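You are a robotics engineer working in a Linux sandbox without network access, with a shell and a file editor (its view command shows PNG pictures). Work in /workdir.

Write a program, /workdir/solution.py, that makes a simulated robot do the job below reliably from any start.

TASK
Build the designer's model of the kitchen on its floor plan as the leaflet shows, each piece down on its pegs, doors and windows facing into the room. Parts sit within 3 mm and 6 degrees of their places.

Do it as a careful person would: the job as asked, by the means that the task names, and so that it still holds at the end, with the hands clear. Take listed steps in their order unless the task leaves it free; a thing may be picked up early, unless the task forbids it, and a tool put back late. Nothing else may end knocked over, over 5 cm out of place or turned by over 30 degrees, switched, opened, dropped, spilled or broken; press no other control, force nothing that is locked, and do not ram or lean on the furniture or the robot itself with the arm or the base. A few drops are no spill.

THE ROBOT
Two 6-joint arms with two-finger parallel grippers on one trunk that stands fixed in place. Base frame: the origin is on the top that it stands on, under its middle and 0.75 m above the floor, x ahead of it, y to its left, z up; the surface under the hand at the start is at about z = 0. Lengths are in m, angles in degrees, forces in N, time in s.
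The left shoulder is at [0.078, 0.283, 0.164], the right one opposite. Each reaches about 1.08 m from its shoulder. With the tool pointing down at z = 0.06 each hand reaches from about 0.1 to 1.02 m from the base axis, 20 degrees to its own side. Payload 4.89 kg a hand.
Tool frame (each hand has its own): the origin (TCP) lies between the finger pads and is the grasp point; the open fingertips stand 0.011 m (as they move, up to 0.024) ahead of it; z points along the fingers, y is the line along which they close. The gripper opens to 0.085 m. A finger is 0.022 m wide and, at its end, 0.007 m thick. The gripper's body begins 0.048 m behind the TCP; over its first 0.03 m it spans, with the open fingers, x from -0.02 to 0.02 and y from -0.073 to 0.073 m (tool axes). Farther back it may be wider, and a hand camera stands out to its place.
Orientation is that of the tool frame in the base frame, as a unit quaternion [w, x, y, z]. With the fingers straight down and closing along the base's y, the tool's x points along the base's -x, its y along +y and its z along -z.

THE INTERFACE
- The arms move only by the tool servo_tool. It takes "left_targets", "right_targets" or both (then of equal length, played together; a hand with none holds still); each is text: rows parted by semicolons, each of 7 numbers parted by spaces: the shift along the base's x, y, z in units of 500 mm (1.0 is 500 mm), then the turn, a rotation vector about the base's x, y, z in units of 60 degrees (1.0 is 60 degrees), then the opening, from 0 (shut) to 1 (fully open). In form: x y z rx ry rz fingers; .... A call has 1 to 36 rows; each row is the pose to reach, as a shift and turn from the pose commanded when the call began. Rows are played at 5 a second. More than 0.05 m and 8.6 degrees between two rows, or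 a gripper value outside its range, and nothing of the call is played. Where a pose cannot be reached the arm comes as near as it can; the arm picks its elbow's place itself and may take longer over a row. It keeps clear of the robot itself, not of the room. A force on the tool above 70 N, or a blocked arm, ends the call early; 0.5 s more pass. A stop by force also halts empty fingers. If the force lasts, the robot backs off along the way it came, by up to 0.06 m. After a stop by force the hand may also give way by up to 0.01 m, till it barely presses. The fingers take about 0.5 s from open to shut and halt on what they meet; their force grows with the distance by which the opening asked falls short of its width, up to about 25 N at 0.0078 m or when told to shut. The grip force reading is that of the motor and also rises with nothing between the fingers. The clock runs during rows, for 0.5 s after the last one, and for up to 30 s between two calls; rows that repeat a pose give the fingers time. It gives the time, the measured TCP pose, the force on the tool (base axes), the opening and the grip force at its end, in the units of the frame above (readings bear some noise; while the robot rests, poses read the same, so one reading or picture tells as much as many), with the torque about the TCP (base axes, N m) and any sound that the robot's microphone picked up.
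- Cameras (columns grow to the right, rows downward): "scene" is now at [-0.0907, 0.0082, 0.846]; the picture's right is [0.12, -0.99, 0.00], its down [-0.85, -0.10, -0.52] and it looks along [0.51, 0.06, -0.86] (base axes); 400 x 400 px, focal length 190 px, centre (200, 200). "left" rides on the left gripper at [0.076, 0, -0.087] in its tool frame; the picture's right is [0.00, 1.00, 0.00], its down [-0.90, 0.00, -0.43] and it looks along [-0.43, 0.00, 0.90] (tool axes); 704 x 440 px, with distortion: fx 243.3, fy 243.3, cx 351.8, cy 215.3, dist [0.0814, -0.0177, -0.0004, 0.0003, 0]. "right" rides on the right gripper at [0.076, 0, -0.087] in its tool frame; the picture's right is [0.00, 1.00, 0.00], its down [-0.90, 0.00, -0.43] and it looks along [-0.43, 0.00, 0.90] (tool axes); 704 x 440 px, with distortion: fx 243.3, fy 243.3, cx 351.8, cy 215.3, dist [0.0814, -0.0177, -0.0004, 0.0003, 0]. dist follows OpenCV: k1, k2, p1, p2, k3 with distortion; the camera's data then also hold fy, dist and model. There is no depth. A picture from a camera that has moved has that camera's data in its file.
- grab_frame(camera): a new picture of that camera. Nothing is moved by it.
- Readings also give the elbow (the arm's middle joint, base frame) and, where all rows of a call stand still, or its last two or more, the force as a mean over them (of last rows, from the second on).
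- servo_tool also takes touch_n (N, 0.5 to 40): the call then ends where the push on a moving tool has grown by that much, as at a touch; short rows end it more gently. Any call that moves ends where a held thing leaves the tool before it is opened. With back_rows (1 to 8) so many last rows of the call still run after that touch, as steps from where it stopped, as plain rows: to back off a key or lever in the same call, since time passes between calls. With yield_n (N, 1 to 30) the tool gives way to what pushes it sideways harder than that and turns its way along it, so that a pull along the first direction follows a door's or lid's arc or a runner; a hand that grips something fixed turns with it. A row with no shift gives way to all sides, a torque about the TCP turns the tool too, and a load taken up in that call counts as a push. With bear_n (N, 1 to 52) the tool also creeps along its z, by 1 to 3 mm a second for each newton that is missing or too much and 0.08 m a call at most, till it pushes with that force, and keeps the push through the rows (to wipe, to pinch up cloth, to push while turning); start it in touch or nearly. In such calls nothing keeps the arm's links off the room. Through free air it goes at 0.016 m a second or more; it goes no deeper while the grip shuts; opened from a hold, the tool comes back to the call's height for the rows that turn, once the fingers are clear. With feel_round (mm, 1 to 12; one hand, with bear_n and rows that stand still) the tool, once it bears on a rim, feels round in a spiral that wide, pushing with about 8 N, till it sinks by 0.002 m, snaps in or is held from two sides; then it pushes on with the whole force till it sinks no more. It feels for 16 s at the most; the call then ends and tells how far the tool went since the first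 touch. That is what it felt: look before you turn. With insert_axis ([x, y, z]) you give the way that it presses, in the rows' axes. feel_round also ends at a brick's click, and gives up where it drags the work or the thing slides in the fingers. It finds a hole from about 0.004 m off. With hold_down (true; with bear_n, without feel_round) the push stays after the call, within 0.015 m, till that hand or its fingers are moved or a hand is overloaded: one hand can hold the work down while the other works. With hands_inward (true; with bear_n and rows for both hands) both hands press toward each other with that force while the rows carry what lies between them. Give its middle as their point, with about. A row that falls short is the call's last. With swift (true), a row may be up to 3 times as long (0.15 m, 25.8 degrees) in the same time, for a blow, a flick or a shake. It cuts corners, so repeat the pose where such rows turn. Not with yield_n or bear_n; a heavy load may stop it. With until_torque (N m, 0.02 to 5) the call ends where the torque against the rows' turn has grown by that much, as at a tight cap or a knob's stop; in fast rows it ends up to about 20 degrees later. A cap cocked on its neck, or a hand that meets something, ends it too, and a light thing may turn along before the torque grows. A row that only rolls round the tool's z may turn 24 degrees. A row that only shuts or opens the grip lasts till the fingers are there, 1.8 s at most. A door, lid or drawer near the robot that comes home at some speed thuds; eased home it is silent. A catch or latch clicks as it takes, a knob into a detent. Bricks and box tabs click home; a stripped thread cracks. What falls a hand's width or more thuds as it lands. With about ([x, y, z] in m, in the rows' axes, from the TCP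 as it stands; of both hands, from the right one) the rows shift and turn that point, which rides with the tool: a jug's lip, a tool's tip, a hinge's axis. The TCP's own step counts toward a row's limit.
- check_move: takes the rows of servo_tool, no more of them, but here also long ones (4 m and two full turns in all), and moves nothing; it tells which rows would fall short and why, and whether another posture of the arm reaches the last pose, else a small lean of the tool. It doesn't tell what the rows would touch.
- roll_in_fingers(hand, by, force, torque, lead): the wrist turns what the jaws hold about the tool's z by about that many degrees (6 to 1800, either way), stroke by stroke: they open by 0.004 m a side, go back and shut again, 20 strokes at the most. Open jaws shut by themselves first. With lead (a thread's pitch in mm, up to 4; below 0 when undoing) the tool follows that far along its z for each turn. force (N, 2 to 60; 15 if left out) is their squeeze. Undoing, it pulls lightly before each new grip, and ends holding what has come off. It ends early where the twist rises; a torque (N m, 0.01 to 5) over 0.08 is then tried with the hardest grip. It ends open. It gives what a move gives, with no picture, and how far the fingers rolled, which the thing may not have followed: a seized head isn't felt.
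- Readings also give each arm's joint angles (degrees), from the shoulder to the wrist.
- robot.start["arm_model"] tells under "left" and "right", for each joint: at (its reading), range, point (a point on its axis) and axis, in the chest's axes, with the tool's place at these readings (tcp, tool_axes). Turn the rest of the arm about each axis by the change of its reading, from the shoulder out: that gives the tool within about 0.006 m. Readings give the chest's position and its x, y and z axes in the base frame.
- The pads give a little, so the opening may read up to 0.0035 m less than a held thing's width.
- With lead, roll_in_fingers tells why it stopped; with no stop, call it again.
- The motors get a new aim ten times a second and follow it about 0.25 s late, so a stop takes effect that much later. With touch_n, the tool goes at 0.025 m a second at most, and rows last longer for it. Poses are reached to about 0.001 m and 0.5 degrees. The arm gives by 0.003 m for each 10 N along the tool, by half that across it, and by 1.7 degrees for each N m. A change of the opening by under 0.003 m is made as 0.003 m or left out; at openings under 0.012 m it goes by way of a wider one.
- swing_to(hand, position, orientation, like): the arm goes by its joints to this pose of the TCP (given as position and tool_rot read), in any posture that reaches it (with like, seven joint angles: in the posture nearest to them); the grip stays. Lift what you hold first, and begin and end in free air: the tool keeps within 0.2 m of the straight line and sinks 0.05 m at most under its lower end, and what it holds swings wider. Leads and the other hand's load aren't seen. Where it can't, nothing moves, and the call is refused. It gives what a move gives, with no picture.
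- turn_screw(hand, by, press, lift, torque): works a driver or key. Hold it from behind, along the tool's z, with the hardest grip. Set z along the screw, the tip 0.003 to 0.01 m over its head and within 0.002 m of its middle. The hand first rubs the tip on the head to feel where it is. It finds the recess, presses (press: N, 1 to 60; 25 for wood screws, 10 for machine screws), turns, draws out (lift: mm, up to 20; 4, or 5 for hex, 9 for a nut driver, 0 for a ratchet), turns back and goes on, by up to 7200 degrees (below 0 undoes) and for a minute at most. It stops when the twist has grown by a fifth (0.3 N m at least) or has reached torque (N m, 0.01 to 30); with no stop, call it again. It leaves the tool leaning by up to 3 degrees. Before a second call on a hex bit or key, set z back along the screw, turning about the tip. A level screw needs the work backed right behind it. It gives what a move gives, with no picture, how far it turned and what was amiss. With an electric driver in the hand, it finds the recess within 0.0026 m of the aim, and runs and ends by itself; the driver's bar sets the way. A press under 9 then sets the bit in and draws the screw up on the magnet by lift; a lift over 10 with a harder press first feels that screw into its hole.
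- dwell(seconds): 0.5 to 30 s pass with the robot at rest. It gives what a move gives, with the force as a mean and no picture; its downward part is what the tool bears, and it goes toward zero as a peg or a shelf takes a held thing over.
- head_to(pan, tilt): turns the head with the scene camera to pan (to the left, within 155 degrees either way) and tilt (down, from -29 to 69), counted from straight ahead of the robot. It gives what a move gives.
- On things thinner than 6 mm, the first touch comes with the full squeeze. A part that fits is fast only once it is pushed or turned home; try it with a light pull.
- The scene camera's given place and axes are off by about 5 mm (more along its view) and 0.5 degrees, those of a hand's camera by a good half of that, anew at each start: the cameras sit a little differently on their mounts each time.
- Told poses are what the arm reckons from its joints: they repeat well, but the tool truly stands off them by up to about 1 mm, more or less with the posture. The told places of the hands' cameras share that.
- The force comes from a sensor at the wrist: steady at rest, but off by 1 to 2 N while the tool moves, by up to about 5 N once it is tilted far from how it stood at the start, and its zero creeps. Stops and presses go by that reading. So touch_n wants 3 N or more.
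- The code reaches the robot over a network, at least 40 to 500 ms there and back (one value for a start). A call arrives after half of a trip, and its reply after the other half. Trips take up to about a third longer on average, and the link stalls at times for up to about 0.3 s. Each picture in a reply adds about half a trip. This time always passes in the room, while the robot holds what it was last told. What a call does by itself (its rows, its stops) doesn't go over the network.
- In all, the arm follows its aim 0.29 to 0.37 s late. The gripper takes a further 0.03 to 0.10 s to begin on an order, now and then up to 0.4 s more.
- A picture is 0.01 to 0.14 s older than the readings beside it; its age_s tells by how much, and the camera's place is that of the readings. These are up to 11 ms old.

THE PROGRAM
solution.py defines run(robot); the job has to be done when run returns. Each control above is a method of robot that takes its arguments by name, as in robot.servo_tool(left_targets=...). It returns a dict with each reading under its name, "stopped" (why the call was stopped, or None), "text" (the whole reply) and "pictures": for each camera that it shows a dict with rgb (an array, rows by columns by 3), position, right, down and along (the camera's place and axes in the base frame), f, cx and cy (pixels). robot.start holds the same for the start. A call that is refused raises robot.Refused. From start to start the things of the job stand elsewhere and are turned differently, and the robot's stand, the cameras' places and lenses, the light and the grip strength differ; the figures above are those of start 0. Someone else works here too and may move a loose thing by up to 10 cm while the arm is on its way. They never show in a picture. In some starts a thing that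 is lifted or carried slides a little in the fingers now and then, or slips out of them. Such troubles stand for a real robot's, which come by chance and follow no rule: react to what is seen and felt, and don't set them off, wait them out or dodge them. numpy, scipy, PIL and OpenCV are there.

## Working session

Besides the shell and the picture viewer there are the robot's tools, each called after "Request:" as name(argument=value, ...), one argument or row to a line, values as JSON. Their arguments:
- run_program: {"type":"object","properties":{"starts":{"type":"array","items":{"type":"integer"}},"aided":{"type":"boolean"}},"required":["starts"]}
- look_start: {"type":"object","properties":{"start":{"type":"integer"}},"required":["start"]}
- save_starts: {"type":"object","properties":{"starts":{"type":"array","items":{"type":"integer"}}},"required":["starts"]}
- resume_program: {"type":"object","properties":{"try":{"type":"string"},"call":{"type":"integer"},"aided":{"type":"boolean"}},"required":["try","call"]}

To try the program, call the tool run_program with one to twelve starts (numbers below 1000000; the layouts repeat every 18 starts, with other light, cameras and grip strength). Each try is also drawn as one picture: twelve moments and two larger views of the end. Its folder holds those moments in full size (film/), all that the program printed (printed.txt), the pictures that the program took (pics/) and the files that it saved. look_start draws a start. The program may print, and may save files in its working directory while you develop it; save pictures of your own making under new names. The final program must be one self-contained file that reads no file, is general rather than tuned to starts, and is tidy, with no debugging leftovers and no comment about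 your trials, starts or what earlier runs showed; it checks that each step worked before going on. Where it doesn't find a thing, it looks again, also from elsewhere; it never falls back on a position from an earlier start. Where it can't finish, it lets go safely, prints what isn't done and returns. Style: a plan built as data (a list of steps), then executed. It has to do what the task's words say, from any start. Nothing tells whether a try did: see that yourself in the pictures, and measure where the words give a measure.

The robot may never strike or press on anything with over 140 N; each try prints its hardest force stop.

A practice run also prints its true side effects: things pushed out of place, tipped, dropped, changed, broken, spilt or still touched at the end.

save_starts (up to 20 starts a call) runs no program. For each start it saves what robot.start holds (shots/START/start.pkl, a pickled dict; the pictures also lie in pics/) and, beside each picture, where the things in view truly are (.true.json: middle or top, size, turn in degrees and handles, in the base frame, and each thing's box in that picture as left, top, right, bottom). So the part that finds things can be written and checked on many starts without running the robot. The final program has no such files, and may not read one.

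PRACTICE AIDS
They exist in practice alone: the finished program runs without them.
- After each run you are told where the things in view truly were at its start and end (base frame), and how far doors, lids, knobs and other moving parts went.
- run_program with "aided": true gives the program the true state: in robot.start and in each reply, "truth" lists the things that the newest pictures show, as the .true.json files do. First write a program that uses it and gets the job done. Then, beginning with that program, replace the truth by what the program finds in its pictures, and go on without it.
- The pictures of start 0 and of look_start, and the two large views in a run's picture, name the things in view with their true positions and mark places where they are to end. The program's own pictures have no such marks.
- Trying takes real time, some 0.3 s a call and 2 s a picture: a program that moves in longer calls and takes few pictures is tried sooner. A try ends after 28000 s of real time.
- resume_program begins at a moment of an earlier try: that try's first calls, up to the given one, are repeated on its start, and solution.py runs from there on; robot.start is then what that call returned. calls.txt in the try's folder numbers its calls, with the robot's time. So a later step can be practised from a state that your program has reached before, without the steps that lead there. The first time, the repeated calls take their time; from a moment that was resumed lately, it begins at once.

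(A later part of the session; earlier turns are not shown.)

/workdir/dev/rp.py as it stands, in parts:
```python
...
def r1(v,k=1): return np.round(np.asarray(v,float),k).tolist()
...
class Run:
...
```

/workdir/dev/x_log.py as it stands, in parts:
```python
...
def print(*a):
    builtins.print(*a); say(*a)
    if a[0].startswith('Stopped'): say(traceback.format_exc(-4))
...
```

```bash
cd /workdir && cat dev/m_arm.py dev/m_plan.py dev/m_find.py
```

```text
# ----------------------------------------------------------------------------
# An arm: its moves and its camera
# ----------------------------------------------------------------------------

ROW_SHIFT, ROW_TURN, MOST_ROWS, ROWS_A_SECOND = 0.045, 8.0, 36, 5
TOUCH = 5.0
PARKS = ((0.44, 0.42, 0.32), (0.46, 0.3, 0.38), (0.34, 0.64, 0.3), (0.44, 0.2, 0.43))


class Trouble(Exception):
    """A step went wrong in a way that a fresh look may mend."""


class Arm:
    def __init__(self, robot, side):
        self.robot, self.side, self.reading = robot, side, robot.start
        self.shoulder = np.add(robot.start["chest position"], robot.start["arm_model"][side]["point"][0])
        self.inward = -np.sign(self.shoulder[1])
        self.aim, self.opening = self.tool, FULL_OPENING
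        self.mount = np.zeros(6)
        self.parks = [tool_pose((x, -self.inward * y, z), 0) for x, y, z in PARKS]
        self.other = self.load = None
        self.barred = []         # the poses that it has failed to get to

    @property
    def tool(self):
        w, x, y, z = self.reading[f"{self.side}_tool_rot"]
        return pose(self.reading[f"{self.side}_position"], Rotation.from_quat([x, y, z, w]).as_matrix())

    @property
    def width(self):
        return self.reading[f"{self.side}_width"]

    @property
    def force(self):
        return np.array(self.reading[f"{self.side}_contact_force"])

    @property
    def cargo(self):
        """The solid of what the hand holds, in the tool's frame."""
        return self.load.piece.kind.solid.at(self.load.hold) if self.load else Boxes()

    @property
    def dropped(self):
        """Whether the fingers have lost their load."""
        return self.load is not None and self.width < self.load.transfer.grip.width / 2

    def posture(self, tool):
        return Posture(self.shoulder, tool)

    def body(self, tool=None):
        """The hand and the links at a tool pose, or as they stand now."""
        tool = self.tool if tool is None else tool
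        return hand_at(tool, self.width), self.posture(tool).links

    def yaw_and_lean(self, tool):
        """A tool pose as tool_pose takes it, with the yaw counted as the wrist winds."""
        axis = np.cross(-Z, tool[:3, 2])
        lean = unit(axis) * np.degrees(np.arctan2(np.linalg.norm(axis), -tool[2, 2]))
        posture = self.posture(tool)
        about = posture.heading + posture.twist
        return about + wrap(yaw_of(turn(-lean) @ tool[:3, :3] @ DOWN) - about), lean

    def between(self, start, end, shift, angle, eased=False):
        """The poses from start to end in steps of at most that shift and angle."""
        (yaw, lean), (end_yaw, end_lean) = self.yaw_and_lean(start), self.yaw_and_lean(end)
        way = end[:3, 3] - start[:3, 3]
        swing = abs(end_yaw - yaw) + np.linalg.norm(end_lean - lean)
        count = int(np.ceil(max(np.linalg.norm(way) / shift, swing / angle, 1)))
        paces = np.r_[0.35, 0.7, np.ones(max(count - 2, 0)), 0.7, 0.35] if eased and count > 1 else np.ones(count)
        return [tool_pose(start[:3, 3] + part * way, yaw + part * (end_yaw - yaw), lean + part * (end_lean - lean))
                for part in np.cumsum(paces) / paces.sum()]

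    def targets(self, poses):
        rows = [np.r_[(row[:3, 3] - self.aim[:3, 3]) / 0.5, rotvec_of(row @ inv(self.aim)) / 60,
                      self.opening / FULL_OPENING] for row in poses]
        return {f"{self.side}_targets": "; ".join(" ".join(f"{value:.6f}" for value in row) for row in rows)}

    def falls_short(self, end):
        """Whether the robot says that it can't go straight to a pose."""
        poses = self.between(self.aim, end, ROW_SHIFT / 2, ROW_TURN)
        return "fall short" in self.robot.check_move(**self.targets(poses))["text"]

    def play(self, poses, **options):
        """Play poses as rows; returns why the robot stopped short, or None."""
        while poses:
            turns = [np.linalg.norm(rotvec_of(b @ inv(a))) for a, b in zip([self.aim] + poses, poses)]
            count = min(MOST_ROWS, np.searchsorted(np.cumsum(turns), 170))
            self.reading = self.robot.servo_tool(**self.targets(poses[:count]), **options)
            self.aim, poses = self.tool if self.reading["stopped"] else poses[count - 1], poses[count:]
            if self.dropped:
                raise Trouble(f"the {self.load.piece.kind.name} has left the fingers")
            if self.reading["stopped"]:
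                return self.reading["stopped"]
        return None

    def move(self, end, pace=1.0, **options):
        """Go straight to a pose through free air.

        The rows count from the commanded pose, which is never told: aim follows it, and is drawn
        toward the readings so that their steady offset drops out but not their scatter.
        """
        for _ in range(2):
            poses = self.between(self.aim, end, pace * ROW_SHIFT, pace * ROW_TURN, eased=True)
            stopped = self.play(poses + [end], **options)
            if stopped:
                raise Trouble(f"the {self.side} arm was {stopped}")
            miss = inv(end) @ self.tool
            if np.linalg.norm(miss[:3, 3]) < 2 * MM and np.linalg.norm(rotvec_of(miss)) < 1:
                self.aim = nudged(end, 0.35 * np.r_[miss[:3, 3], rotvec_of(miss)])
                return
            self.aim = self.tool
            if np.linalg.norm(self.force) > 2 * TOUCH:
                break
        raise Trouble(f"the {self.side} arm fell short")

    def creep(self, end, speed):
        """Go straight to a pose at a speed in m/s, and stop at a touch."""
        self.move(end, speed / ROWS_A_SECOND / ROW_SHIFT, touch_n=TOUCH)

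    def line_up(self, end, pace):
        """Go over a pose without changing height."""
        self.move(shifted(end, (self.aim[2, 3] - end[2, 3]) * Z), pace)

    def set_opening(self, opening):
        self.opening = np.clip(opening, 0, FULL_OPENING)
        self.play([self.aim] * 2)

    def look(self):
        picture = self.robot.grab_frame(camera=self.side)["pictures"][self.side]
        hand, links = self.body()
        return View(picture, self.mount, [hand[:-2].grown(MM), links, *self.other.body()])


# ----------------------------------------------------------------------------
# Room to move in: clear poses, ways and places to look from
# ----------------------------------------------------------------------------

# The table, and the walls and chairs round it.
BOUNDS = Boxes.spanning((-1000, 1500, -1000, 1000, -100, 0), (-1000, 1500, -1000, -750, 0, 1500),
                        (-1000, 1500, 750, 1000, 0, 1500), (1000, 1500, -1000, 1000, 0, 1500),
                        (-1000, -160, -210, 360, 0, 210))
TRAVEL_GAP, TIGHT_GAP, LINK_GAP, SELF_GAP, SPARE_GAP = np.array([14, 1, 4, 3, 10]) * MM
SAFE_HEIGHT, HIGHEST = 0.21, 0.46
FINGER_SWEEP = Boxes.spanning((-11, 11, -25, 25, -30, 25), (-11, 11, -42, 42, -30, 20))
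SIGHTS = unit(np.array([(-0.33, 0, 1), (-0.12, 0.55, 1), (-0.12, -0.55, 1), (0.05, 0, 1)]))


class Room:
    """What one arm has to keep clear of, with a load (in the tool's frame) and at a width, or at any width."""

    def __init__(self, arm, things, other_tool=None, load=Boxes(), width=None, self_gap=SELF_GAP):
        self.arm, self.things, self.load = arm, things + BOUNDS, load
        self.hand = FINGER_SWEEP + hand_at(pose(), FULL_OPENING) if width is None else hand_at(pose(), width)
        self.other_hand, self.other_links = arm.other.body(other_tool)
        self.self_gap, self.slack = self_gap, 0.01

    def own_gaps(self, tool, posture):
        """The gaps between the robot's own parts."""
        moving, inner, hand = posture.moving, posture.foot + posture.upper, self.hand.at(tool)
        for first, second in ((inner, posture.outer), (posture.foot, posture.fore), (inner + self.other_links, hand),
                              (moving, self.other_links), (moving, self.other_hand),
                              (hand + self.load.at(tool), self.other_hand.grown(TRAVEL_GAP))):
            yield first.gap(second)

    def allow(self, tool, own):
        """Let the arm stay as stretched and as near to things as it is at a pose; with own, also to the robot itself."""
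        posture = self.arm.posture(tool)
        self.slack = min(self.slack, posture.slack - MM)
        gaps = (self.things.distances(posture.moving.middles) - posture.moving.radii).min(1, keepdims=True)
        self.things = self.things.grown(np.minimum(gaps - LINK_GAP - 0.5 * MM, 0))
        if own:
            self.self_gap = min(self.self_gap, min(self.own_gaps(tool, posture)) - MM)

    def reaches(self, tool, spare=0.0):
        """Whether the arm reaches a pose without its links coming near anything, itself included."""
        posture = self.arm.posture(tool)
        if posture.slack <= self.slack or abs(posture.twist) >= 170:
            return False
        links = posture.foot + posture.upper + self.other_links
        links.radii = np.minimum(links.radii, BASE_RADIUS)
        return (posture.moving.gap(self.things) > LINK_GAP + spare
                and all(gap > self.self_gap + spare for gap in self.own_gaps(tool, posture))
                and links.gap(self.load.at(tool)) > TIGHT_GAP)

    def clear(self, tool, gap=TRAVEL_GAP, load_gap=None):
        """Whether the arm reaches a pose and its hand and load leave a gap to everything there."""
        load_gap = gap if load_gap is None else load_gap
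        return (self.hand.at(tool).gap(self.things, gap) >= gap
                and self.load.at(tool).gap(self.things, abs(load_gap)) >= load_gap and self.reaches(tool))

    def passable(self, start, end, gap=TRAVEL_GAP, load_gap=None):
        poses = self.arm.between(start, end, 12 * MM, 5)
        if not all(self.clear(poses[k], gap, load_gap) for k in np.argsort(np.arange(len(poses)) % 5, kind="stable")):
            return False
        twists = [self.arm.posture(tool).twist for tool in [start] + poses]
        return np.abs(np.diff(twists)).max() < 30

    def above(self, tool):
        """The first pose straight above a pose at which the hand and its load are well clear of all things."""
        while tool[2, 3] < HIGHEST and (self.hand + self.load).at(tool).gap(self.things, TRAVEL_GAP) < TRAVEL_GAP:
            tool = shifted(tool, 4 * MM * Z)
        return tool

    def plain_way(self, start, goal, lowest):
        """Straight to a goal, or up, across as low as is clear, and down; or None."""
        if min(start[2, 3], goal[2, 3]) >= lowest - MM and self.clear(start) and self.passable(start, goal):
            return [goal]
        for height in np.arange(max(start[2, 3], goal[2, 3], lowest), HIGHEST, 15 * MM):
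            first, last = (shifted(end, (height - end[2, 3]) * Z) for end in (start, goal))
            if self.clear(first) and self.clear(last) and self.passable(first, last):
                upright = all(self.passable(*leg, TIGHT_GAP, -TIGHT_GAP) for leg in ((start, first), (goal, last)))
                return [first, last, goal] if upright else None
        return None

    def escape(self, start):
        """Small steps from a tight corner till the hand gets straight to the open space before the arm; or None."""
        start = self.above(start)
        if not self.reaches(start):
            return None
        yaw, lean = self.arm.yaw_and_lean(start)
        first, steps = np.r_[start[:3, 3], yaw, lean[:2]], np.array([0.025, 0.025, 0.025, 15, 10, 10])
        hub = np.array([0.36, -0.27 * self.arm.inward, 0.33, np.clip(self.arm.posture(start).twist, -150, 150), 0, 0])
        queue, ways = [(0, (0,) * 6, ())], {(): [start]}
        for _ in range(1200):
            _, node, parent = heapq.heappop(queue)
            at = first + steps * node
            tool = tool_pose(at[:3], at[3], (*at[4:], 0))
            if node not in ways and self.passable(ways[parent][-1], tool):
                ways[node] = ways[parent] + [tool]
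                if self.passable(tool, tool_pose(hub[:3], hub[3])):
                    return ways[node] + [tool_pose(hub[:3], hub[3])]
                for move in (*np.eye(6, dtype=int), *-np.eye(6, dtype=int)):
                    left = np.linalg.norm(((at - hub) / steps + move) * [1, 1, 1, 0.4, 0.4, 0.4])
                    heapq.heappush(queue, (left, tuple(node + move), node))
            if not queue:
                break
        return None

    def way(self, start, goal, lowest=0.0):
        """The corners of a clear way to a goal, or None."""
        if not self.reaches(goal) or any(np.allclose(goal, barred, atol=0.02) for barred in self.arm.barred):
            return None
        corners = self.plain_way(start, goal, lowest)
        if corners is None:
            out, back = self.escape(start), self.escape(goal)
            if not (out and back and self.passable(out[-1], back[-1])):
                return None
            rest, corners = out[1:] + back[::-1], out[:1]
            while rest:
                skip = next((k for k in range(len(rest) - 1, 0, -1) if self.passable(corners[-1], rest[k])), 0)
                corners, rest = corners + [rest[skip]], rest[skip + 1:]
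            corners.append(goal)
        return [corner for corner, before in zip(corners, [start] + corners) if not np.allclose(corner, before, atol=0.2 * MM)]

    def vantages(self, points, normals, blockers, distances, earlier, headroom=0.0, squareness=1):
        """Clear tool poses, with the hand above a height, for a picture of points that face along normals.

        The best comes first; slanting looks, the more so with squareness, and places near the eyes of
        earlier pictures count for less.
        """
        target, start, options = points.mean(0), self.arm.aim, []
        start_yaw, _ = self.arm.yaw_and_lean(start)
        for distance, height, bearing in itertools.product(distances, (35, 48, 62, 78), range(0, 360, 20)):
            eye = target + distance * turn(bearing * Z) @ turn(-height * Y) @ X
            rays = points - eye
            facing = np.maximum(-(unit(rays) * normals).sum(1), 0)
            worth = facing ** squareness / (rays ** 2).sum(1) * ~blockers.hide(eye, points)
            for former in earlier:
                worth *= np.clip(np.linalg.norm(unit(eye - target) - unit(former - target)), 0.05, 1)
            for sight in SIGHTS if worth.any() else ():
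                tool = tool_seeing(eye, target, sight)
                if self.arm.posture(tool).slack > self.slack:
                    x, y, z = (rays @ tool[:3, :3]).T
                    framed = (np.abs(y) < 1.2 * z) & (-0.75 * z < x) & (x < 0.27 * z)
                    yaw, lean = self.arm.yaw_and_lean(tool)
                    effort = abs(yaw - start_yaw) / 900 + np.linalg.norm(lean) / 200 + np.linalg.norm(tool[:3, 3] - start[:3, 3]) / 2
                    options.append((worth @ framed / (1 + effort), tool))
        return (tool for merit, tool in sorted(options, key=lambda option: -option[0])
                if merit > 0 and self.hand.at(tool).corners()[..., 2].min() > headroom
                and self.clear(tool, 20 * MM) and self.reaches(tool, SPARE_GAP))


def tool_seeing(eye, target, sight):
    """The least leaning tool pose whose camera, at the eye, has the target along a line of the tool's frame."""
    wanted, level = unit(target - eye), DOWN @ sight
    yaw = np.degrees(np.arctan2(wanted[1], wanted[0]) - np.arctan2(level[1], level[0]))
    level = turn(yaw * Z) @ level
    tool = tool_pose((0, 0, 0), yaw, unit(np.cross(level, wanted)) * np.degrees(np.arccos(min(1, level @ wanted))))
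    return shifted(tool, eye - tool[:3, :3] @ CAMERA_AT)


# ----------------------------------------------------------------------------
# Looking
# ----------------------------------------------------------------------------

NEAR_LOOKS, WIDE_LOOKS = (0.15, 0.19, 0.24, 0.3), (0.24, 0.3, 0.36)


class GivingUp(Exception):
    """The job can't be finished."""


def survey_poses(arm):
    """Poses from which an arm sees the plate at several yaws, and those for its side of the table."""
    side = arm.inward
    over_plate = [tool_pose((0.34, 0, 0.28), 0, 10 * Y), tool_pose((0.33, -0.02 * side, 0.19), -90 * side),
                  tool_pose((0.33, 0.02 * side, 0.19), 90 * side), tool_pose((0.27, -0.03 * side, 0.24), 180)]
    along_side = []
    for x, yaw, lean, z in ((0.25, 90, 25, 0.27), (0.42, 90, 25, 0.28), (0.58, 90, 25, 0.31),
                            (0.54, 0, 25, 0.32), (0.45, -90, 0, 0.27), (0.25, -90, 0, 0.26)):
        y = 0.268 * x - 0.297 - WRIST_BEHIND_TCP * np.sin(np.radians(lean))
        along_side.append(tool_pose((x, side * y, z), side * yaw, -side * lean * X))
    return over_plate, along_side


def face_points(kind, frame, normals):
    """Points spread over some sides of a piece at a pose, with their normals."""
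    spread = np.array(list(itertools.product((-0.9, 0, 0.9), repeat=2)))
    points = [kind.middle + normal * (kind.half + 0.5 * MM) + np.insert(part, np.abs(normal).argmax(), 0) * kind.half
              for normal in normals for part in spread]
    return apply(frame, points), np.repeat(normals, len(spread), axis=0) @ frame[:3, :3].T


def patch_round(spot, reach, height):
    """Points of a level square round a spot."""
    steps = np.linspace(-reach, reach, 5)
    return spot * [1, 1, 0] + [(x, y, height) for x in steps for y in steps]


class Finder(Mover):
    def survey(self):
        """Find the plate, the leaflet and the pieces."""
        for arm in self.arms:
            arm.move(shifted(arm.aim, (0.33 - arm.aim[2, 3]) * Z))
        self.arms[1].move(tool_pose((0.5, 0.33, 0.33), 0))
        views = []
        for arm in self.arms:
            first, own = self.study_plate(arm)
            for tool in survey_poses(arm)[1]:
                arm.move(tool)
                own.append(arm.look())
            second = calibrate(own, first.floor, first.mount, (3, 2))
            _, floor, arm.mount = second if second.share > first.share - 0.1 else first
            for view in own:
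                view.camera = nudged(view.told, arm.mount)
            views += own
        self.site = Site(floor, find_leaflet(views, floor), views)
        self.site.detect(TABLE_SPAN, False)

    def study_plate(self, arm):
        """Look at the plate from several yaws, which also tells how the arm's camera sits on its mount."""
        for shift, enough in ((0, 0, 0), 0.88), ((0.03, 0, 0.05), 0.82), ((-0.03, 0, 0.09), 0.7):
            views = []
            for tool in survey_poses(arm)[0]:
                arm.move(shifted(tool, shift))
                views.append(arm.look())
            calibration = find_plate(views)
            if calibration.share > enough:
                return calibration, views
        raise GivingUp("the floor plan can't be found")

    def look_at(self, points, normals, distances, views, blockers):
        """Add to some views one of points that face along normals, from a good new place; returns whether there is one."""
        site, eyes = self.site, [view.eye for view in views]
        arms = sorted(self.arms, key=lambda arm: np.linalg.norm(arm.shoulder - points.mean(0)), reverse=len(eyes) == 3)
        for arm in arms:
            for park in self.parks(arm):
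                vantages = self.room(arm, park).vantages(points, normals, blockers, distances, eyes, site.headroom())
                for tool in itertools.islice(vantages, 5):
                    if self.gets_to(arm, tool, park):
                        self.make_way(arm, park)
                        self.go(arm, tool)
                        views.append(arm.look())
                        site.note(views[-1])
                        return True
        return False

    def look_over_plate(self):
        site, views = self.site, []
        for _ in range(3):
            self.look_at(patch_round(site.floor[:3, 3], 0.13, 0.05), Z, WIDE_LOOKS, views, site.sights())
        return views

    def examine(self, piece):
        """Look closely at an unsure find, and keep or drop it."""
        site, views = self.site, []
        points, normals = face_points(piece.kind, piece.pose, (X, Y, Z, -X, -Y, -Z))
        for count in 1, 2, 3:
            self.look_at(points, normals, NEAR_LOOKS, views, site.sights(piece))
            if count > 1:
                site.refit(piece, views or site.views)
                if abs(piece.share - LEAST_SHARE) > 0.06:
                    break
        piece.sure = piece.share > LEAST_SHARE
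        if not piece.sure:
            site.loose.remove(piece)
            site.phantoms.append(piece)

    def verify(self):
        for piece in itertools.islice(iter(self.site.next_unsure, None), len(PLAN)):
            self.examine(piece)

    def search(self, spot, needed):
        """Look round a spot for the missing pieces, however they lie."""
        site, points, views = self.site, patch_round(spot, 0.09, 0.03), []
        while site.wanted(needed) and len(views) < 4 and self.look_at(points, Z, WIDE_LOOKS, views, site.sights()):
            if len(views) % 2 == 0:
                site.detect(span_round(spot, 0.22), True)
                self.verify()

    def find_pieces(self, needed=None):
        """Look for the wanted pieces: where they were last, then all over the table."""
        site, searched = self.site, []

        def search_at(spots):
            for spot in spots:
                if site.wanted(needed) and all(np.linalg.norm((spot - former)[:2]) > 0.15 for former in searched):
                    searched.append(spot)
                    self.search(spot, needed)

        self.verify()
        search_at([piece.middle for piece in site.lost])
        if site.missing():
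            site.detect(TABLE_SPAN, True)
            self.verify()
            search_at(site.blind_spots(self.arms))
        site.lost, site.doubtful, site.phantoms, site.searched = [], [], [], True

    def face(self, piece):
        """Look at a piece till it is clear which way round it lies, or five looks have not told."""
        site, views = self.site, []
        while not piece.faced:
            face_piece(piece, site.views, site.sights(piece))
            points, normals = [], []
            for frame, face in itertools.product(lookalikes(piece), telling_faces(piece)):
                marked = face.points[face.pattern > 0.2]
                marked = marked[np.linspace(0, len(marked) - 1, 12).astype(int)] + MM * face.normal
                points += list(apply(frame, marked))
                normals += [frame[:3, :3] @ face.normal] * len(marked)
            if piece.faced or len(views) == 5 or not self.look_at(np.array(points), np.array(normals), NEAR_LOOKS[:3],
                                                                  views, site.sights()):
                return
```

```bash
cd /workdir && cat dev/x_log.py dev/rp.py dev/show.sh dev/brief.sh dev/t75.py; dev/show.sh 030_start13 1770 70
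```

```text
# ---- development log (not part of the final program) ----
import pickle, time, traceback
LOG, STATE = [], dict(pics=0, t=0.0, truth=None, b=None, step=None)
import builtins
TRACE = open('trace.txt', 'w')
def say(*a): builtins.print('%5.0f' % STATE['t'], *a, flush=True, file=TRACE)
def print(*a):
    builtins.print(*a); say(*a)
    if a[0].startswith('Stopped'): say(traceback.format_exc(-4))
def r1(v, k=1): return str(np.round(np.asarray(v, float), k).tolist()).replace(' ', '')
def slim(a): return {k: v for k, v in a.reading.items() if k not in ('pictures', 'text', 'truth', 'arm_model')}
def snap(b):
    s = b.site
    return dict(pic=STATE['pics'], t=STATE['t'], floor=s.floor, leaflet=vars(s.leaflet), racks=vars(s.bare_racks), built=[PLAN.index(st) for st in s.built],
        step=STATE['step'] and PLAN.index(STATE['step']), suspects=[PLAN.index(st) for st in s.suspects], loose=[{**vars(p), 'kind': p.kind.name} for p in s.loose], lost=[{**vars(p), 'kind': p.kind.name} for p in s.lost],
        views=[v.number for v in s.views],
        arms={a.side: dict(reading=slim(a), aim=a.aim, mount=a.mount, opening=a.opening,
            load=a.load and dict(name=a.load.piece.kind.name, hold=a.load.hold, grip=vars(a.load.transfer.grip), goal=a.load.transfer.goal, release=a.load.transfer.release)) for a in b.arms})
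class Spy:
    def __init__(s, robot): s._r = robot; s.start = robot.start; s.Refused = robot.Refused
    def __getattr__(s, name):
        f = getattr(s._r, name)
        def g(**k):
            r = f(**k); STATE['t'] = r.get('time', STATE['t'])
            if name == 'grab_frame':
                STATE['pics'] += 1; STATE['truth'] = r.get('truth')
                LOG.append(('pic', k['camera'], r.get('truth'), {a.side: (slim(a), a.mount) for a in STATE['b'].arms}))
            if STATE['t'] > 4500 and name == 'grab_frame': raise SystemError('too long')
            if r.get('stopped'): say('STOPPED', r['stopped'][:120])
            t = r.get('text', '')
            for w in ('thud', 'click', 'crack', 'sound'):
                if w in t: say('SOUND', t[max(0, t.index(w) - 40):t.index(w) + 60].replace('\n', ' ')); break
            return r
        return g
def wrap_method(cls, name, before=None, after=None, log=True):
    f = getattr(cls, name)
    def g(self, *a, **k):
        b = STATE['b']
        if log and b and b.site is not None: LOG.append((name, snap(b), [getattr(x, 'side', None) or getattr(getattr(x, 'kind', None), 'name', None) or getattr(x, 'number', None) or (x if isinstance(x, (bool, np.bool_, np.ndarray)) else None) for x in a]))
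        if before: before(self, *a, **k)
        r = f(self, *a, **k)
        if after: after(self, r, *a, **k)
        return r
    setattr(cls, name, g)
_fit_pose = fit_pose
FITS = []
def fit_pose(*a, **k):
    r = _fit_pose(*a, **k); FITS.append(r); del FITS[:-60]; return r
_calibrate = calibrate
def calibrate(*a):
    r = _calibrate(*a); say('calibrate %.2f' % r.share, r1(r.mount[:3] / MM), r1(r.mount[3:], 2)); return r
def fs(f): return '%.2f/%.2f/%d' % (f.share, f.even_share, f.count)
def true_of(kind, near):
    tt = [t for t in STATE['truth'] or [] if t['name'].endswith(kind.name)]
    return min(tt, key=lambda t: np.linalg.norm(t['centre'][:2] - near[:2])) if tt else None
def terr(kind, frame):
    c = apply(frame, (kind.solid.corners().reshape(-1, 3).max(0) + kind.solid.corners().reshape(-1, 3).min(0)) / 2); t = true_of(kind, c)
    return t and r1((t['centre'] - c) / MM) + ' %.0f' % wrap(t['yaw'] - yaw_of(frame))
def _looked(a, v): v.number = STATE['pics'] - 1
def _pick(b, p, t):
    g = t.grip
    say('PICK', p.kind.name, t.arm.side, r1(p.middle, 2), 'w%.0f o%.0f' % (g.width / MM, t.opening / MM), 'contact', r1(g.contact / MM, 0), 'lean %.0f' % np.linalg.norm(t.arm.yaw_and_lean(t.tool_at(p))[1]), 'merit %.2f' % g.merit(p.kind, (p.pose, t.goal)))
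def _approached(b, r, p, t): say('  over %.2f' % p.share, 'true-est', terr(p.kind, p.pose))
def _picked(b, r, p, t):
    a = t.arm; LOG.append(('lifted', snap(b), [a.side]))
def slid_by(a, hold):
    g = a.load.transfer.grip; sl = pose(-g.contact) @ g.tool @ hold @ pose(g.contact)
    return r1(sl[:3, 3] / MM) + r1(rotvec_of(sl))
def off(frame, place):
    d = inv(place) @ frame
    return r1(d[:3, 3] / MM) + r1(rotvec_of(d @ flat_pose(0, 0, 0, -30 * round(yaw_of(d) / 30))))
def _sight(b, *a): FITS.clear()
def _sighted(b, seen, a, w, e=None):
    fit = [f for f in FITS if f.pose is seen][0]
    k = a.load.piece.kind; n = 2 if w else 1
    sd = max(np.sqrt(np.linalg.eigvalsh((J @ fit.covariance @ J.T)[:2, :2]).max()) for h in k.hole_points for J in [np.c_[np.eye(3), np.radians(np.cross(np.eye(3), h - a.load.transfer.grip.contact)).T]])
    say('  sight' + '+' * bool(e) + '*' * bool(w), ' '.join('%.2f' % f.share for f in FITS[:n]), fs(FITS[n]), *(['SLID', fs(fit)] if fit is not FITS[n] else []), 'at', off(fit.pose, b.site.floor @ STATE['step'].pose),
        'slid', slid_by(a, a.load.hold), 'sd%.1f' % (sd / MM), 'true', terr(k, a.tool @ inv(a.load.transfer.grip.tool)))
def _push(b, a, home): STATE['f'] = a.force; STATE['pushing'] = []
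def _played(a, r, *x, **k):
    if STATE.get('pushing') is not None: STATE['pushing'].append(r1(a.force - STATE['f']) + ' %.1f' % ((a.tool[2, 3] - a.aim[2, 3]) / MM))
def _pushed(b, r, a, home): say('  push', r, *STATE['pushing']); STATE['pushing'] = None
def _stands(b, *a): STATE['n'] = STATE['pics']
def _stood(b, r, st, v):
    f = FITS[-1]
    if len(v) < 2 or not r or f.merit < 0.7: say('  stands', st.kind.name, r, fs(f), off(f.pose, b.site.floor @ st.pose), 'looks', STATE['pics'] - STATE['n'], 'true', terr(st.kind, b.site.floor @ st.pose))
def _surveyed(b, r): say('survey', r1(b.site.floor[:2, 3], 3), r1(yaw_of(b.site.floor)), 'missing', [k.name for k in b.site.missing()], [(p.kind.name[:5], int(p.share * 100)) for p in b.site.loose if not p.sure])
def _detected(s, r, span, lying):
    if lying: say('detect', r1(span, 2), 'missing', [k.name for k in s.missing()], [(p.kind.name[:5], int(p.share * 100), r1(p.middle, 3), r1(p.up, 0)) for p in s.loose[-2:] + s.doubtful[:2]])
def _examine(b, p): STATE['was'] = p.share
def _examined(b, r, p): say('examine', p.kind.name, p.sure, '%.2f -> %.2f' % (STATE['was'], p.share), r1(p.middle, 2), 'true-est', terr(p.kind, p.pose))
def _face(b, p): STATE['n'] = STATE['pics']
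def _faced(b, r, p):
    if STATE['pics'] > STATE['n']: say('face', p.kind.name, p.faced, 'looks', STATE['pics'] - STATE['n'])
wrap_method(Arm, 'look', None, _looked, False)
wrap_method(Arm, 'play', None, _played, False)
wrap_method(Site, 'detect', None, _detected)
wrap_method(Site, 'note')
wrap_method(Builder, 'approach', None, _approached)
wrap_method(Builder, 'pick', _pick, _picked)
wrap_method(Builder, 'plan')
wrap_method(Builder, 'sight_load', _sight, _sighted)
wrap_method(Builder, 'push', _push, _pushed)
wrap_method(Builder, 'stands', _stands, _stood)
wrap_method(Builder, 'survey', lambda b: STATE.update(b=b), _surveyed)
wrap_method(Builder, 'examine', _examine, _examined)
wrap_method(Builder, 'face', _face, _faced)
wrap_method(Builder, 'mend')
wrap_method(Builder, 'set_down', lambda b, a, g: say('  set down', r1(g[:3, 3], 2)))
wrap_method(Builder, 'watch', None, lambda b, r, a, g, e: r or say('  watch', r))
def _fetch(b, st):
    STATE['step'] = st; pickle.dump(LOG, open('log.pkl', 'wb'))
wrap_method(Builder, 'fetch', _fetch, None, False)
wrap_method(Builder, 'put_aside')
wrap_method(Builder, 'check', lambda b, v: (len(b.site.suspects) > len(v) and len(v) < 2) and say('  suspects', [s.kind.name for s in b.site.suspects]), None, False)
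_run = run
def run(robot):
    t0 = time.process_time()
    try:
        _run(Spy(robot))
    except Exception:
        print(traceback.format_exc())
    finally:
        pickle.dump(LOG, open('log.pkl', 'wb')); say('end cpu', round(time.process_time() - t0), 'pics', STATE['pics'])
from dv import *
import util
KD={st.kind.name:st.kind for st in PLAN}
def r1(v,k=1): return np.round(np.asarray(v,float),k).tolist()
FIXED=pickle.load(open('/workdir/dev/mounts.pkl','rb'))
class Run:
    def __init__(s,name):
        s.dir=glob.glob(f'/workdir/runs/{name}')[0]; s.log=pickle.load(open(s.dir+'/log.pkl','rb'))
        s.files=sorted([f for f in glob.glob(s.dir+'/pics/*.png') if not os.path.basename(f).startswith('000')],key=lambda f:int(os.path.basename(f).split('_')[0]))
        s.pics=[e for e in s.log if e[0]=='pic']; s.start=pickle.load(open('/workdir/shots/0/start.pkl','rb')); s.next=0
    class Refused(Exception): pass
    def grab_frame(s,camera):
        f=s.files[s.next]; assert camera in f,(f,camera); s.next+=1; return dict(pictures={camera:util.load(f)})
    def events(s,*names): return [e for e in s.log if e[0] in names]
    def view(s,i,mounts=None):
        _,cam,truth,arms=s.pics[i]; b=Builder(s); keep=s.next; s.next=i
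        for a in b.arms: a.reading,a.mount=arms[a.side]; a.mount=s.mounts()[a.side] if mounts is None else mounts[a.side]
        v=[a for a in b.arms if a.side==cam][0].look(); v.number=i; v.side=cam; v.tool=tool_of(arms[cam][0],cam); s.next=keep
        return v
    def mounts(s): return FIXED.get(os.path.basename(s.dir)) or {k:v[1] for k,v in s.pics[-1][3].items()}
    def truth(s,i): return s.pics[i][2]
    def at(s,t,*names): return min(s.events(*names),key=lambda e:abs(e[1]['t']-t))
    def restore(s,e,views=True):
        d=e[1]; b=Builder(s); s.next=d['pic']; site=b.site=Site(d['floor'],np.eye(4),[s.view(i) for i in d['views']] if views else [])
        site.leaflet=Boxes(**d['leaflet']); site.bare_racks=Boxes(**d['racks']); site.built=tuple(PLAN[i] for i in d['built'])
        def mk(p): return Piece(**{k:(KD[v] if k=='kind' else v) for k,v in p.items() if k in Piece.__dataclass_fields__})
        site.loose=[mk(p) for p in d['loose']]; site.lost=[mk(p) for p in d['lost']]
        for a in b.arms:
            x=d['arms'][a.side]; a.reading,a.aim,a.mount,a.opening=x['reading'],x['aim'],x['mount'],x['opening']
            if x['load']:
                l=x['load']; a.load=Load(Piece(KD[l['name']],np.eye(4)),Transfer(a,Grip(**{'shallow':0,**l['grip']}),np.eye(4),l['goal'],0,l['release'],None),l['hold'])
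        b.by={a.side:a for a in b.arms}; b.step=d['step'] is not None and PLAN[d['step']]
        return b
def overlay(v,items,centre,half=90,sc=4,g=1.0):
    c=np.clip(v.project(centre[None])[0].astype(int),half,np.array(v.rgb.shape[1::-1])-half); x0,y0=c-half
    im=cv2.resize(gam(v.rgb[y0:y0+2*half,x0:x0+2*half].clip(0,255),g),None,fx=sc,fy=sc,interpolation=cv2.INTER_CUBIC)
    for pts,col in items:
        for p in v.project(pts):
            q=np.round((p-[x0,y0]+0.5)*sc-0.5).astype(int)
            if 0<=q[0]<im.shape[1] and 0<=q[1]<im.shape[0]: im[q[1]:q[1]+2,q[0]:q[0]+2]=col
    return im
def seen_pts(outline,v,frame,others): return apply(frame,outline.points[outline.seen(v,frame,others)])
#!/bin/bash
# usage: show.sh run_dir [from_time] [lines]: trace.txt without repeats
awk -v T=${2:-0} '{ if ($1+0>0) t=$1+0; if (t>=T && $0!=p) print substr($0,1,200); p=$0 }' /workdir/runs/$1/trace.txt | head -${3:-100}
#!/bin/bash
# usage: brief.sh run...: the notable lines of trace.txt
for r in "$@"; do echo "== $r"; grep -v "sight\|push True\|stands.*True\|over \|PICK\|calibrate\|face .*True\|force on the tool changed\|watch False\|SOUND\|left the tool" /workdir/runs/$r/trace.txt | awk '$0!=p{print substr($0,1,140)} {p=$0}' | head -${N:-40}; done
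from rp import *
R=Run(sys.argv[1]); ims=[]
for i in map(int,sys.argv[2:]):
    v=R.view(i); im=gam(v.rgb.clip(0,255),1.0).copy()
    cv2.putText(im,str(i),(5,20),0,0.7,(255,255,0),2); ims.append(im)
sheet(ims,'/workdir/o.png',2,1.0)
 1790   over 0.79 true-est [-0.0,-0.1,-0.0] 180
 1812   sight* 0.85 0.65 0.39/0.34/110 SLID 0.97/0.97/104 at [-31.5,7.8,134.7][-0.4,10.1,-0.2] slid [1.4,-0.2,-1.5][-0.2,10.2,-0.2] sd0.6 true [-0.9,10.4,-19.1] 180
 1823 STOPPED stopped in row 25 (left hand): the force on the tool changed by as much as was asked; the commanded pose now lies on the
 1823 Trouble: the left arm was stopped in row 25 (left hand): the force on the tool changed by as much as was asked; the commanded pose now lies on the row's line, as far along as the tool got.
 1833   set down [0.68,0.35,0.0]
 1855 STOPPED stopped in row 14 (left hand): the force on the tool changed by as much as was asked; the commanded pose now lies on the
 1858   suspects ['crown molding', 'beadboard niche']
 1884   stands crown molding False 0.39/0.36/455 [-0.9,-0.3,-0.0][-0.5,1.0,0.3] looks 3 true [112.3,-5.8,-105.0] -34
 1884 The crown molding isn't down on its pegs.
 1901   stands china cupboard False 0.32/0.39/383 [-0.4,0.2,0.8][-0.5,-0.4,0.1] looks 3 true [76.8,19.1,-109.5] 7
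 1901 The china cupboard isn't down on its pegs.
 1904   stands beadboard niche True 0.75/0.80/120 [-0.0,0.4,1.0][-0.5,0.0,-0.0] looks 1 true [39.8,-34.9,-62.5] 6
 1919 examine hutch wall True 0.79 -> 0.96 [0.68,0.35,0.07] true-est [-0.5,-0.4,-0.0] -180
 1932 detect [0.46,0.9,0.13,0.57] missing ['china cupboard', 'crown molding'] [('windo', 91, '[0.435,-0.556,0.063]', '[0.0,0.0,1.0]'), ('hutch', 95, '[0.676,0.35,0.07]', '[0.0,0.0,1.0]'), ('china', 54
 1963 detect [0.46,0.9,0.13,0.57] missing ['china cupboard', 'crown molding'] [('windo', 91, '[0.435,-0.556,0.063]', '[0.0,0.0,1.0]'), ('hutch', 94, '[0.676,0.35,0.07]', '[0.0,0.0,1.0]'), ('china', 54
 1987 detect [0.23,0.67,-0.36,0.08] missing ['china cupboard'] [('hutch', 94, '[0.676,0.35,0.07]', '[0.0,0.0,1.0]'), ('crown', 75, '[0.362,-0.168,0.039]', '[0.0,1.0,0.0]'), ('crown', 71, '[0.361,-0.14
 2035 examine crown molding False 0.76 -> 0.45 [0.33,-0.15,0.04] true-est [231.2,2.7,6.7] -131
 2055 examine crown molding False 0.71 -> 0.25 [0.33,-0.12,0.04] true-est [232.1,-30.4,9.8] -143
 2076 examine crown molding False 0.64 -> 0.58 [0.35,-0.18,0.04] true-est [208.0,34.3,4.8] -123
 2100 examine china cupboard False 0.59 -> 0.54 [0.46,0.03,0.05] true-est [67.6,-158.4,-37.4] -83
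 2118 examine china cupboard False 0.57 -> 0.47 [0.36,0.05,0.06] true-est [167.1,-178.3,-52.6] 179
 2144 detect [0.23,0.67,-0.36,0.08] missing ['china cupboard', 'crown molding'] [('windo', 91, '[0.435,-0.556,0.063]', '[0.0,0.0,1.0]'), ('hutch', 94, '[0.676,0.35,0.07]', '[0.0,0.0,1.0]'), ('crown', 
 2144 detect [-0.2,0.8,-0.66,0.66] missing ['crown molding'] [('hutch', 94, '[0.676,0.35,0.07]', '[0.0,0.0,1.0]'), ('china', 72, '[0.41,0.532,0.011]', '[0.0,1.0,0.0]'), ('crown', 64, '[0.397,0.56,0.00
 2192 examine china cupboard False 0.73 -> 0.30 [0.41,0.53,0.01] true-est [117.8,-656.4,-0.0] -172
 2215 examine crown molding False 0.65 -> 0.28 [0.4,0.56,0.01] true-est [162.2,-709.7,40.0] 147
 2231 examine china cupboard False 0.56 -> 0.26 [0.41,0.61,0.01] true-est [119.3,-738.9,0.0] -171
 2255 detect [-0.25,0.19,-0.8,-0.36] missing ['china cupboard', 'crown molding'] [('windo', 91, '[0.435,-0.556,0.063]', '[0.0,0.0,1.0]'), ('hutch', 94, '[0.676,0.35,0.07]', '[0.0,0.0,1.0]'), ('china',
 2295 detect [-0.25,0.19,-0.8,-0.36] missing ['china cupboard', 'crown molding'] [('windo', 91, '[0.435,-0.556,0.063]', '[0.0,0.0,1.0]'), ('hutch', 94, '[0.676,0.35,0.07]', '[0.0,0.0,1.0]')]
 2326 detect [-0.25,0.19,-0.56,-0.12] missing ['china cupboard', 'crown molding'] [('windo', 91, '[0.435,-0.556,0.063]', '[0.0,0.0,1.0]'), ('hutch', 94, '[0.676,0.35,0.07]', '[0.0,0.0,1.0]'), ('china'
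 2354 detect [-0.25,0.19,-0.56,-0.12] missing ['china cupboard', 'crown molding'] [('windo', 91, '[0.435,-0.556,0.063]', '[0.0,0.0,1.0]'), ('hutch', 94, '[0.676,0.35,0.07]', '[0.0,0.0,1.0]')]
 2388 detect [-0.25,0.19,-0.36,0.08] missing ['china cupboard', 'crown molding'] [('windo', 91, '[0.435,-0.556,0.063]', '[0.0,0.0,1.0]'), ('hutch', 94, '[0.676,0.35,0.07]', '[0.0,0.0,1.0]')]
 2421 detect [-0.25,0.19,-0.36,0.08] missing ['china cupboard', 'crown molding'] [('windo', 91, '[0.435,-0.556,0.063]', '[0.0,0.0,1.0]'), ('hutch', 94, '[0.676,0.35,0.07]', '[0.0,0.0,1.0]')]
 2442 detect [-0.13,0.31,-0.16,0.28] missing ['china cupboard', 'crown molding'] [('windo', 91, '[0.435,-0.556,0.063]', '[0.0,0.0,1.0]'), ('hutch', 94, '[0.676,0.35,0.07]', '[0.0,0.0,1.0]'), ('crown',
 2512 detect [0.07,0.51,-0.8,-0.36] missing ['china cupboard', 'crown molding'] [('windo', 91, '[0.435,-0.556,0.063]', '[0.0,0.0,1.0]'), ('hutch', 94, '[0.676,0.35,0.07]', '[0.0,0.0,1.0]'), ('china', 
 2542 examine china cupboard False 0.56 -> 0.31 [0.41,-0.6,0.04] true-est [120.2,474.2,-25.3] -120
 2565 detect [0.07,0.51,-0.8,-0.36] missing ['china cupboard', 'crown molding'] [('windo', 94, '[0.435,-0.556,0.063]', '[0.0,0.0,1.0]'), ('hutch', 94, '[0.676,0.35,0.07]', '[0.0,0.0,1.0]'), ('crown', 
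 2595 detect [-0.05,0.39,-0.4,0.04] missing ['china cupboard', 'crown molding'] [('windo', 94, '[0.435,-0.556,0.063]', '[0.0,0.0,1.0]'), ('hutch', 94, '[0.676,0.35,0.07]', '[0.0,0.0,1.0]'), ('crown', 
 2637 detect [-0.05,0.39,-0.4,0.04] missing ['china cupboard', 'crown molding'] [('windo', 94, '[0.435,-0.556,0.063]', '[0.0,0.0,1.0]'), ('hutch', 94, '[0.676,0.35,0.07]', '[0.0,0.0,1.0]'), ('crown', 
 2671 detect [-0.09,0.35,-0.8,-0.36] missing ['china cupboard', 'crown molding'] [('windo', 94, '[0.435,-0.556,0.063]', '[0.0,0.0,1.0]'), ('hutch', 94, '[0.676,0.35,0.07]', '[0.0,0.0,1.0]')]
 2704 detect [-0.09,0.35,-0.8,-0.36] missing ['china cupboard', 'crown molding'] [('windo', 94, '[0.435,-0.556,0.063]', '[0.0,0.0,1.0]'), ('hutch', 94, '[0.676,0.35,0.07]', '[0.0,0.0,1.0]')]
 2737 detect [0.39,0.83,-0.8,-0.36] missing ['china cupboard', 'crown molding'] [('windo', 94, '[0.435,-0.556,0.063]', '[0.0,0.0,1.0]'), ('hutch', 94, '[0.676,0.35,0.07]', '[0.0,0.0,1.0]'), ('crown', 
 2773 detect [0.39,0.83,-0.8,-0.36] missing ['china cupboard', 'crown molding'] [('windo', 94, '[0.435,-0.556,0.063]', '[0.0,0.0,1.0]'), ('hutch', 94, '[0.676,0.35,0.07]', '[0.0,0.0,1.0]')]
 2797 detect [0.19,0.63,0.08,0.52] missing ['china cupboard', 'crown molding'] [('windo', 94, '[0.435,-0.556,0.063]', '[0.0,0.0,1.0]'), ('hutch', 94, '[0.676,0.35,0.07]', '[0.0,0.0,1.0]'), ('china', 4
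 2840 detect [0.19,0.63,0.08,0.52] missing ['china cupboard', 'crown molding'] [('windo', 94, '[0.435,-0.556,0.063]', '[0.0,0.0,1.0]'), ('hutch', 94, '[0.676,0.35,0.07]', '[0.0,0.0,1.0]'), ('crown', 5
 2869 detect [0.43,0.87,-0.52,-0.08] missing ['china cupboard', 'crown molding'] [('windo', 94, '[0.435,-0.556,0.063]', '[0.0,0.0,1.0]'), ('hutch', 94, '[0.676,0.35,0.07]', '[0.0,0.0,1.0]'), ('crown',
 2897 examine crown molding False 0.55 -> 0.56 [0.48,-0.29,0.02] true-est [73.7,139.2,29.5] 65
 2925 detect [0.43,0.87,-0.52,-0.08] missing ['china cupboard', 'crown molding'] [('windo', 94, '[0.435,-0.556,0.063]', '[0.0,0.0,1.0]'), ('hutch', 94, '[0.676,0.35,0.07]', '[0.0,0.0,1.0]'), ('crown',
 2955 detect [-0.01,0.43,-0.6,-0.16] missing ['china cupboard', 'crown molding'] [('windo', 94, '[0.435,-0.556,0.063]', '[0.0,0.0,1.0]'), ('hutch', 94, '[0.676,0.35,0.07]', '[0.0,0.0,1.0]'), ('crown',
 2990 detect [-0.01,0.43,-0.6,-0.16] missing ['china cupboard', 'crown molding'] [('windo', 94, '[0.435,-0.556,0.063]', '[0.0,0.0,1.0]'), ('hutch', 94, '[0.676,0.35,0.07]', '[0.0,0.0,1.0]'), ('crown',
 3039 Trouble: the left arm fell short.
 3052 detect [0.46,0.9,0.13,0.57] missing ['china cupboard', 'crown molding'] [('windo', 94, '[0.435,-0.556,0.063]', '[0.0,0.0,1.0]'), ('hutch', 88, '[0.675,0.35,0.07]', '[0.0,0.0,1.0]'), ('china', 51
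 3085 detect [0.46,0.9,0.13,0.57] missing ['china cupboard', 'crown molding'] [('windo', 94, '[0.435,-0.556,0.063]', '[0.0,0.0,1.0]'), ('hutch', 94, '[0.675,0.35,0.07]', '[0.0,0.0,1.0]'), ('crown', 43
 3112 detect [0.23,0.67,-0.36,0.08] missing ['china cupboard'] [('hutch', 94, '[0.675,0.35,0.07]', '[0.0,0.0,1.0]'), ('crown', 79, '[0.452,-0.133,0.16]', '[0.0,0.0,1.0]'), ('crown', 75, '[0.439,-0.137
 3162 Trouble: the crown molding isn't where it was.
 3177 examine crown molding False 0.59 -> 0.24 [0.44,-0.09,0.16] true-est [114.7,-55.2,-114.5] 147
 3190 examine china cupboard False 0.60 -> 0.38 [0.44,-0.14,0.13] true-est [85.9,16.4,-117.4] 7
 3203 examine crown molding False 0.75 -> 0.20 [0.44,-0.14,0.16] true-est [119.5,-12.8,-114.3] -35
 3214 examine crown molding False 0.72 -> 0.26 [0.46,-0.18,0.16] true-est [99.6,31.2,-115.6] -123
 3225 examine crown molding False 0.70 -> 0.22 [0.48,-0.15,0.16] true-est [73.7,0.1,-113.8] 139
 3238 examine crown molding False 0.69 -> 0.21 [0.5,-0.15,0.16] true-est [61.3,-0.3,-112.2] 141
 3251 examine crown molding False 0.68 -> 0.21 [0.49,-0.12,0.16] true-est [67.0,-28.1,-114.5] 147
 3263 examine crown molding False 0.68 -> 0.00 [0.45,-0.15,0.16] true-est [111.6,-4.2,-112.4] -35
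 3286 examine china cupboard False 0.56 -> 0.50 [0.4,-0.08,0.06] true-est [128.3,-46.9,-51.7] -159
 3303 examine crown molding False 0.56 -> 0.49 [0.34,-0.14,0.04] true-est [221.7,-12.0,7.3] 61
 3322 detect [0.46,0.9,0.13,0.57] missing ['china cupboard', 'crown molding'] [('windo', 94, '[0.435,-0.556,0.063]', '[0.0,0.0,1.0]'), ('hutch', 83, '[0.675,0.35,0.07]', '[0.0,0.0,1.0]'), ('crown', 51
 3352 detect [0.46,0.9,0.13,0.57] missing ['crown molding'] [('hutch', 94, '[0.676,0.351,0.07]', '[0.0,0.0,1.0]'), ('china', 78, '[0.637,0.507,0.019]', '[0.0,0.0,1.0]'), ('crown', 76, '[0.647,0.507,0.
 3376 Trouble: the china cupboard isn't where it was.
 3389 examine crown molding False 0.67 -> 0.27 [0.61,0.46,0.07] true-est None
 3408 examine china cupboard False 0.78 -> 0.37 [0.63,0.52,0.02] true-est [-104.9,-647.8,-12.5] -173
 3428 examine crown molding False 0.76 -> 0.48 [0.64,0.47,0.01] true-est None
```

```bash
cd /workdir && export OMP_NUM_THREADS=1 OPENBLAS_NUM_THREADS=1; cat > dev/u20.py <<'E'
from rp import *
R=Run(sys.argv[1]); t0,t1=map(float,sys.argv[2:4]); names=sys.argv[4:]
for i,p in enumerate(R.pics):
    t=p[3][p[1]][0].get('time'); t=max(x[0].get('time') for x in p[3].values())
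    if t0<=t<=t1:
        print(i,p[1],round(t),r1(p[3][p[1]][0][p[1]+'_position'],3),[(x['name'][-14:],r1(x['centre'],3),round(x['yaw'])) for x in p[2] or [] if any(n in x['name'] for n in names)])
E
python dev/u20.py 030_start13 1780 1890 hutch crown niche; ls runs/030_start13; grep -n "" runs/030_start13/calls.txt | awk '{print}' | grep -E " 18[0-5][0-9]\.[0-9]" | cut -c1-170 | head -40
```

```text
218 left 1789 [0.476, 0.39, 0.191] [('eadboard niche', [0.454, -0.145, 0.087], -89), (' crown molding', [0.447, -0.145, 0.151], -89), ('del hutch wall', [0.373, 0.41, 0.078], -11)]
219 left 1812 [0.476, 0.001, 0.307] [('eadboard niche', [0.48, -0.147, 0.034], -90), (' crown molding', [0.552, -0.159, 0.098], -95), ('del hutch wall', [0.477, -0.094, 0.223], 91)]
220 right 1812 [0.402, -0.138, 0.203] [('eadboard niche', [0.48, -0.147, 0.034], -90), (' crown molding', [0.552, -0.159, 0.098], -95), ('del hutch wall', [0.477, -0.094, 0.223], 91)]
221 left 1850 [0.581, 0.295, 0.151] [('eadboard niche', [0.493, -0.179, 0.024], -83), (' crown molding', [0.558, -0.15, 0.046], -123), ('del hutch wall', [0.675, 0.351, 0.086], -150)]
222 right 1872 [0.443, -0.154, 0.214] [('eadboard niche', [0.493, -0.179, 0.024], -83), (' crown molding', [0.558, -0.15, 0.046], -123), ('del hutch wall', [0.675, 0.35, 0.07], -150)]
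223 right 1880 [0.441, -0.136, 0.214] [('eadboard niche', [0.493, -0.179, 0.024], -83), (' crown molding', [0.558, -0.15, 0.046], -123), ('del hutch wall', [0.675, 0.35, 0.07], -150)]
224 right 1884 [0.45, -0.136, 0.214] [('eadboard niche', [0.493, -0.179, 0.024], -83), (' crown molding', [0.558, -0.15, 0.046], -123), ('del hutch wall', [0.675, 0.35, 0.07], -150)]
225 right 1890 [0.526, -0.218, 0.206] [('eadboard niche', [0.493, -0.179, 0.024], -83), (' crown molding', [0.558, -0.15, 0.046], -123), ('del hutch wall', [0.675, 0.35, 0.07], -150)]
calls.txt
film
film.png
log.pkl
pics
printed.txt
solution.py
trace.txt
843:843 1801.4 s servo_tool
844:844 1807.2 s servo_tool
845:845 1810.6 s servo_tool
846:846 1812.5 s servo_tool
847:847 1812.6 s grab_frame
848:848 1813.0 s grab_frame
849:849 1817.5 s servo_tool
850:850 1823.0 s servo_tool
851:851 1826.8 s servo_tool
852:852 1828.9 s servo_tool
853:853 1831.9 s servo_tool
854:854 1833.1 s servo_tool
855:855 1834.7 s servo_tool
856:856 1842.6 s servo_tool
857:857 1847.6 s servo_tool
858:858 1850.3 s servo_tool
859:859 1850.4 s grab_frame
860:860 1851.8 s servo_tool
861:861 1855.2 s servo_tool
862:862 1856.6 s servo_tool
863:863 1858.5 s servo_tool
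```

```bash
cd /workdir && export OMP_NUM_THREADS=1 OPENBLAS_NUM_THREADS=1; python dev/t75.py 030_start13 219 220; sed -n 832,846p runs/030_start13/calls.txt; python dev/u20.py 030_start14 1700 1790 hutch crown niche; dev/show.sh 030_start14 1700 8
```

```text
832 1781.9 s servo_tool
833 1783.7 s servo_tool
834 1787.6 s servo_tool
835 1788.8 s servo_tool
836 1788.8 s grab_frame
837 1790.2 s servo_tool
838 1790.3 s check_move
839 1793.6 s servo_tool
840 1795.0 s servo_tool
841 1797.0 s servo_tool
842 1798.8 s servo_tool
843 1801.4 s servo_tool
844 1807.2 s servo_tool
845 1810.6 s servo_tool
846 1812.5 s servo_tool
208 left 1722 [0.364, 0.526, 0.191] [('eadboard niche', [0.458, -0.039, 0.087], -93), (' crown molding', [0.451, -0.038, 0.151], 86), ('del hutch wall', [0.261, 0.509, 0.078], 10)]
209 left 1745 [0.492, 0.104, 0.307] [('eadboard niche', [0.458, -0.039, 0.087], -94), (' crown molding', [0.562, -0.045, 0.11], 89), ('del hutch wall', [0.485, 0.003, 0.235], 86)]
210 right 1745 [0.408, -0.034, 0.204] [('eadboard niche', [0.458, -0.039, 0.087], -94), (' crown molding', [0.562, -0.045, 0.11], 89), ('del hutch wall', [0.485, 0.002, 0.235], 86)]
211 left 1774 [0.596, -0.233, 0.151] [('eadboard niche', [0.458, -0.039, 0.087], -94), (' crown molding', [0.562, -0.045, 0.109], 89), ('del hutch wall', [0.65, -0.325, 0.084], 120)]
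 1723   over 0.82 true-est [0.0,0.8,0.0] 0
 1745   sight* 0.80 0.65 0.35/0.34/102 SLID 0.84/0.89/108 at [-18.7,8.7,144.8][-0.1,4.3,0.0] slid [-0.0,-0.2,-0.8][0.1,-4.1,-0.1] sd0.9 true [0.1,2.8,-6.5] -0
 1753 STOPPED stopped in row 23 (left hand): the force on the tool changed by as much as was asked; the commanded pose now lies on the
 1753 Trouble: the left arm was stopped in row 23 (left hand): the force on the tool changed by as much as was asked; the commanded pose now lies on the row's line, as far along as the tool got.
 1763   set down [0.65,-0.32,0.0]
 1779 STOPPED stopped in row 15 (left hand): the force on the tool changed by as much as was asked; the commanded pose now lies on the
 1783   suspects ['crown molding']
 1811   stands crown molding False 0.29/0.31/477 [-0.2,-0.0,-0.5][-0.5,0.1,-0.0] looks 3 true [112.4,-7.1,-42.0] -177
```

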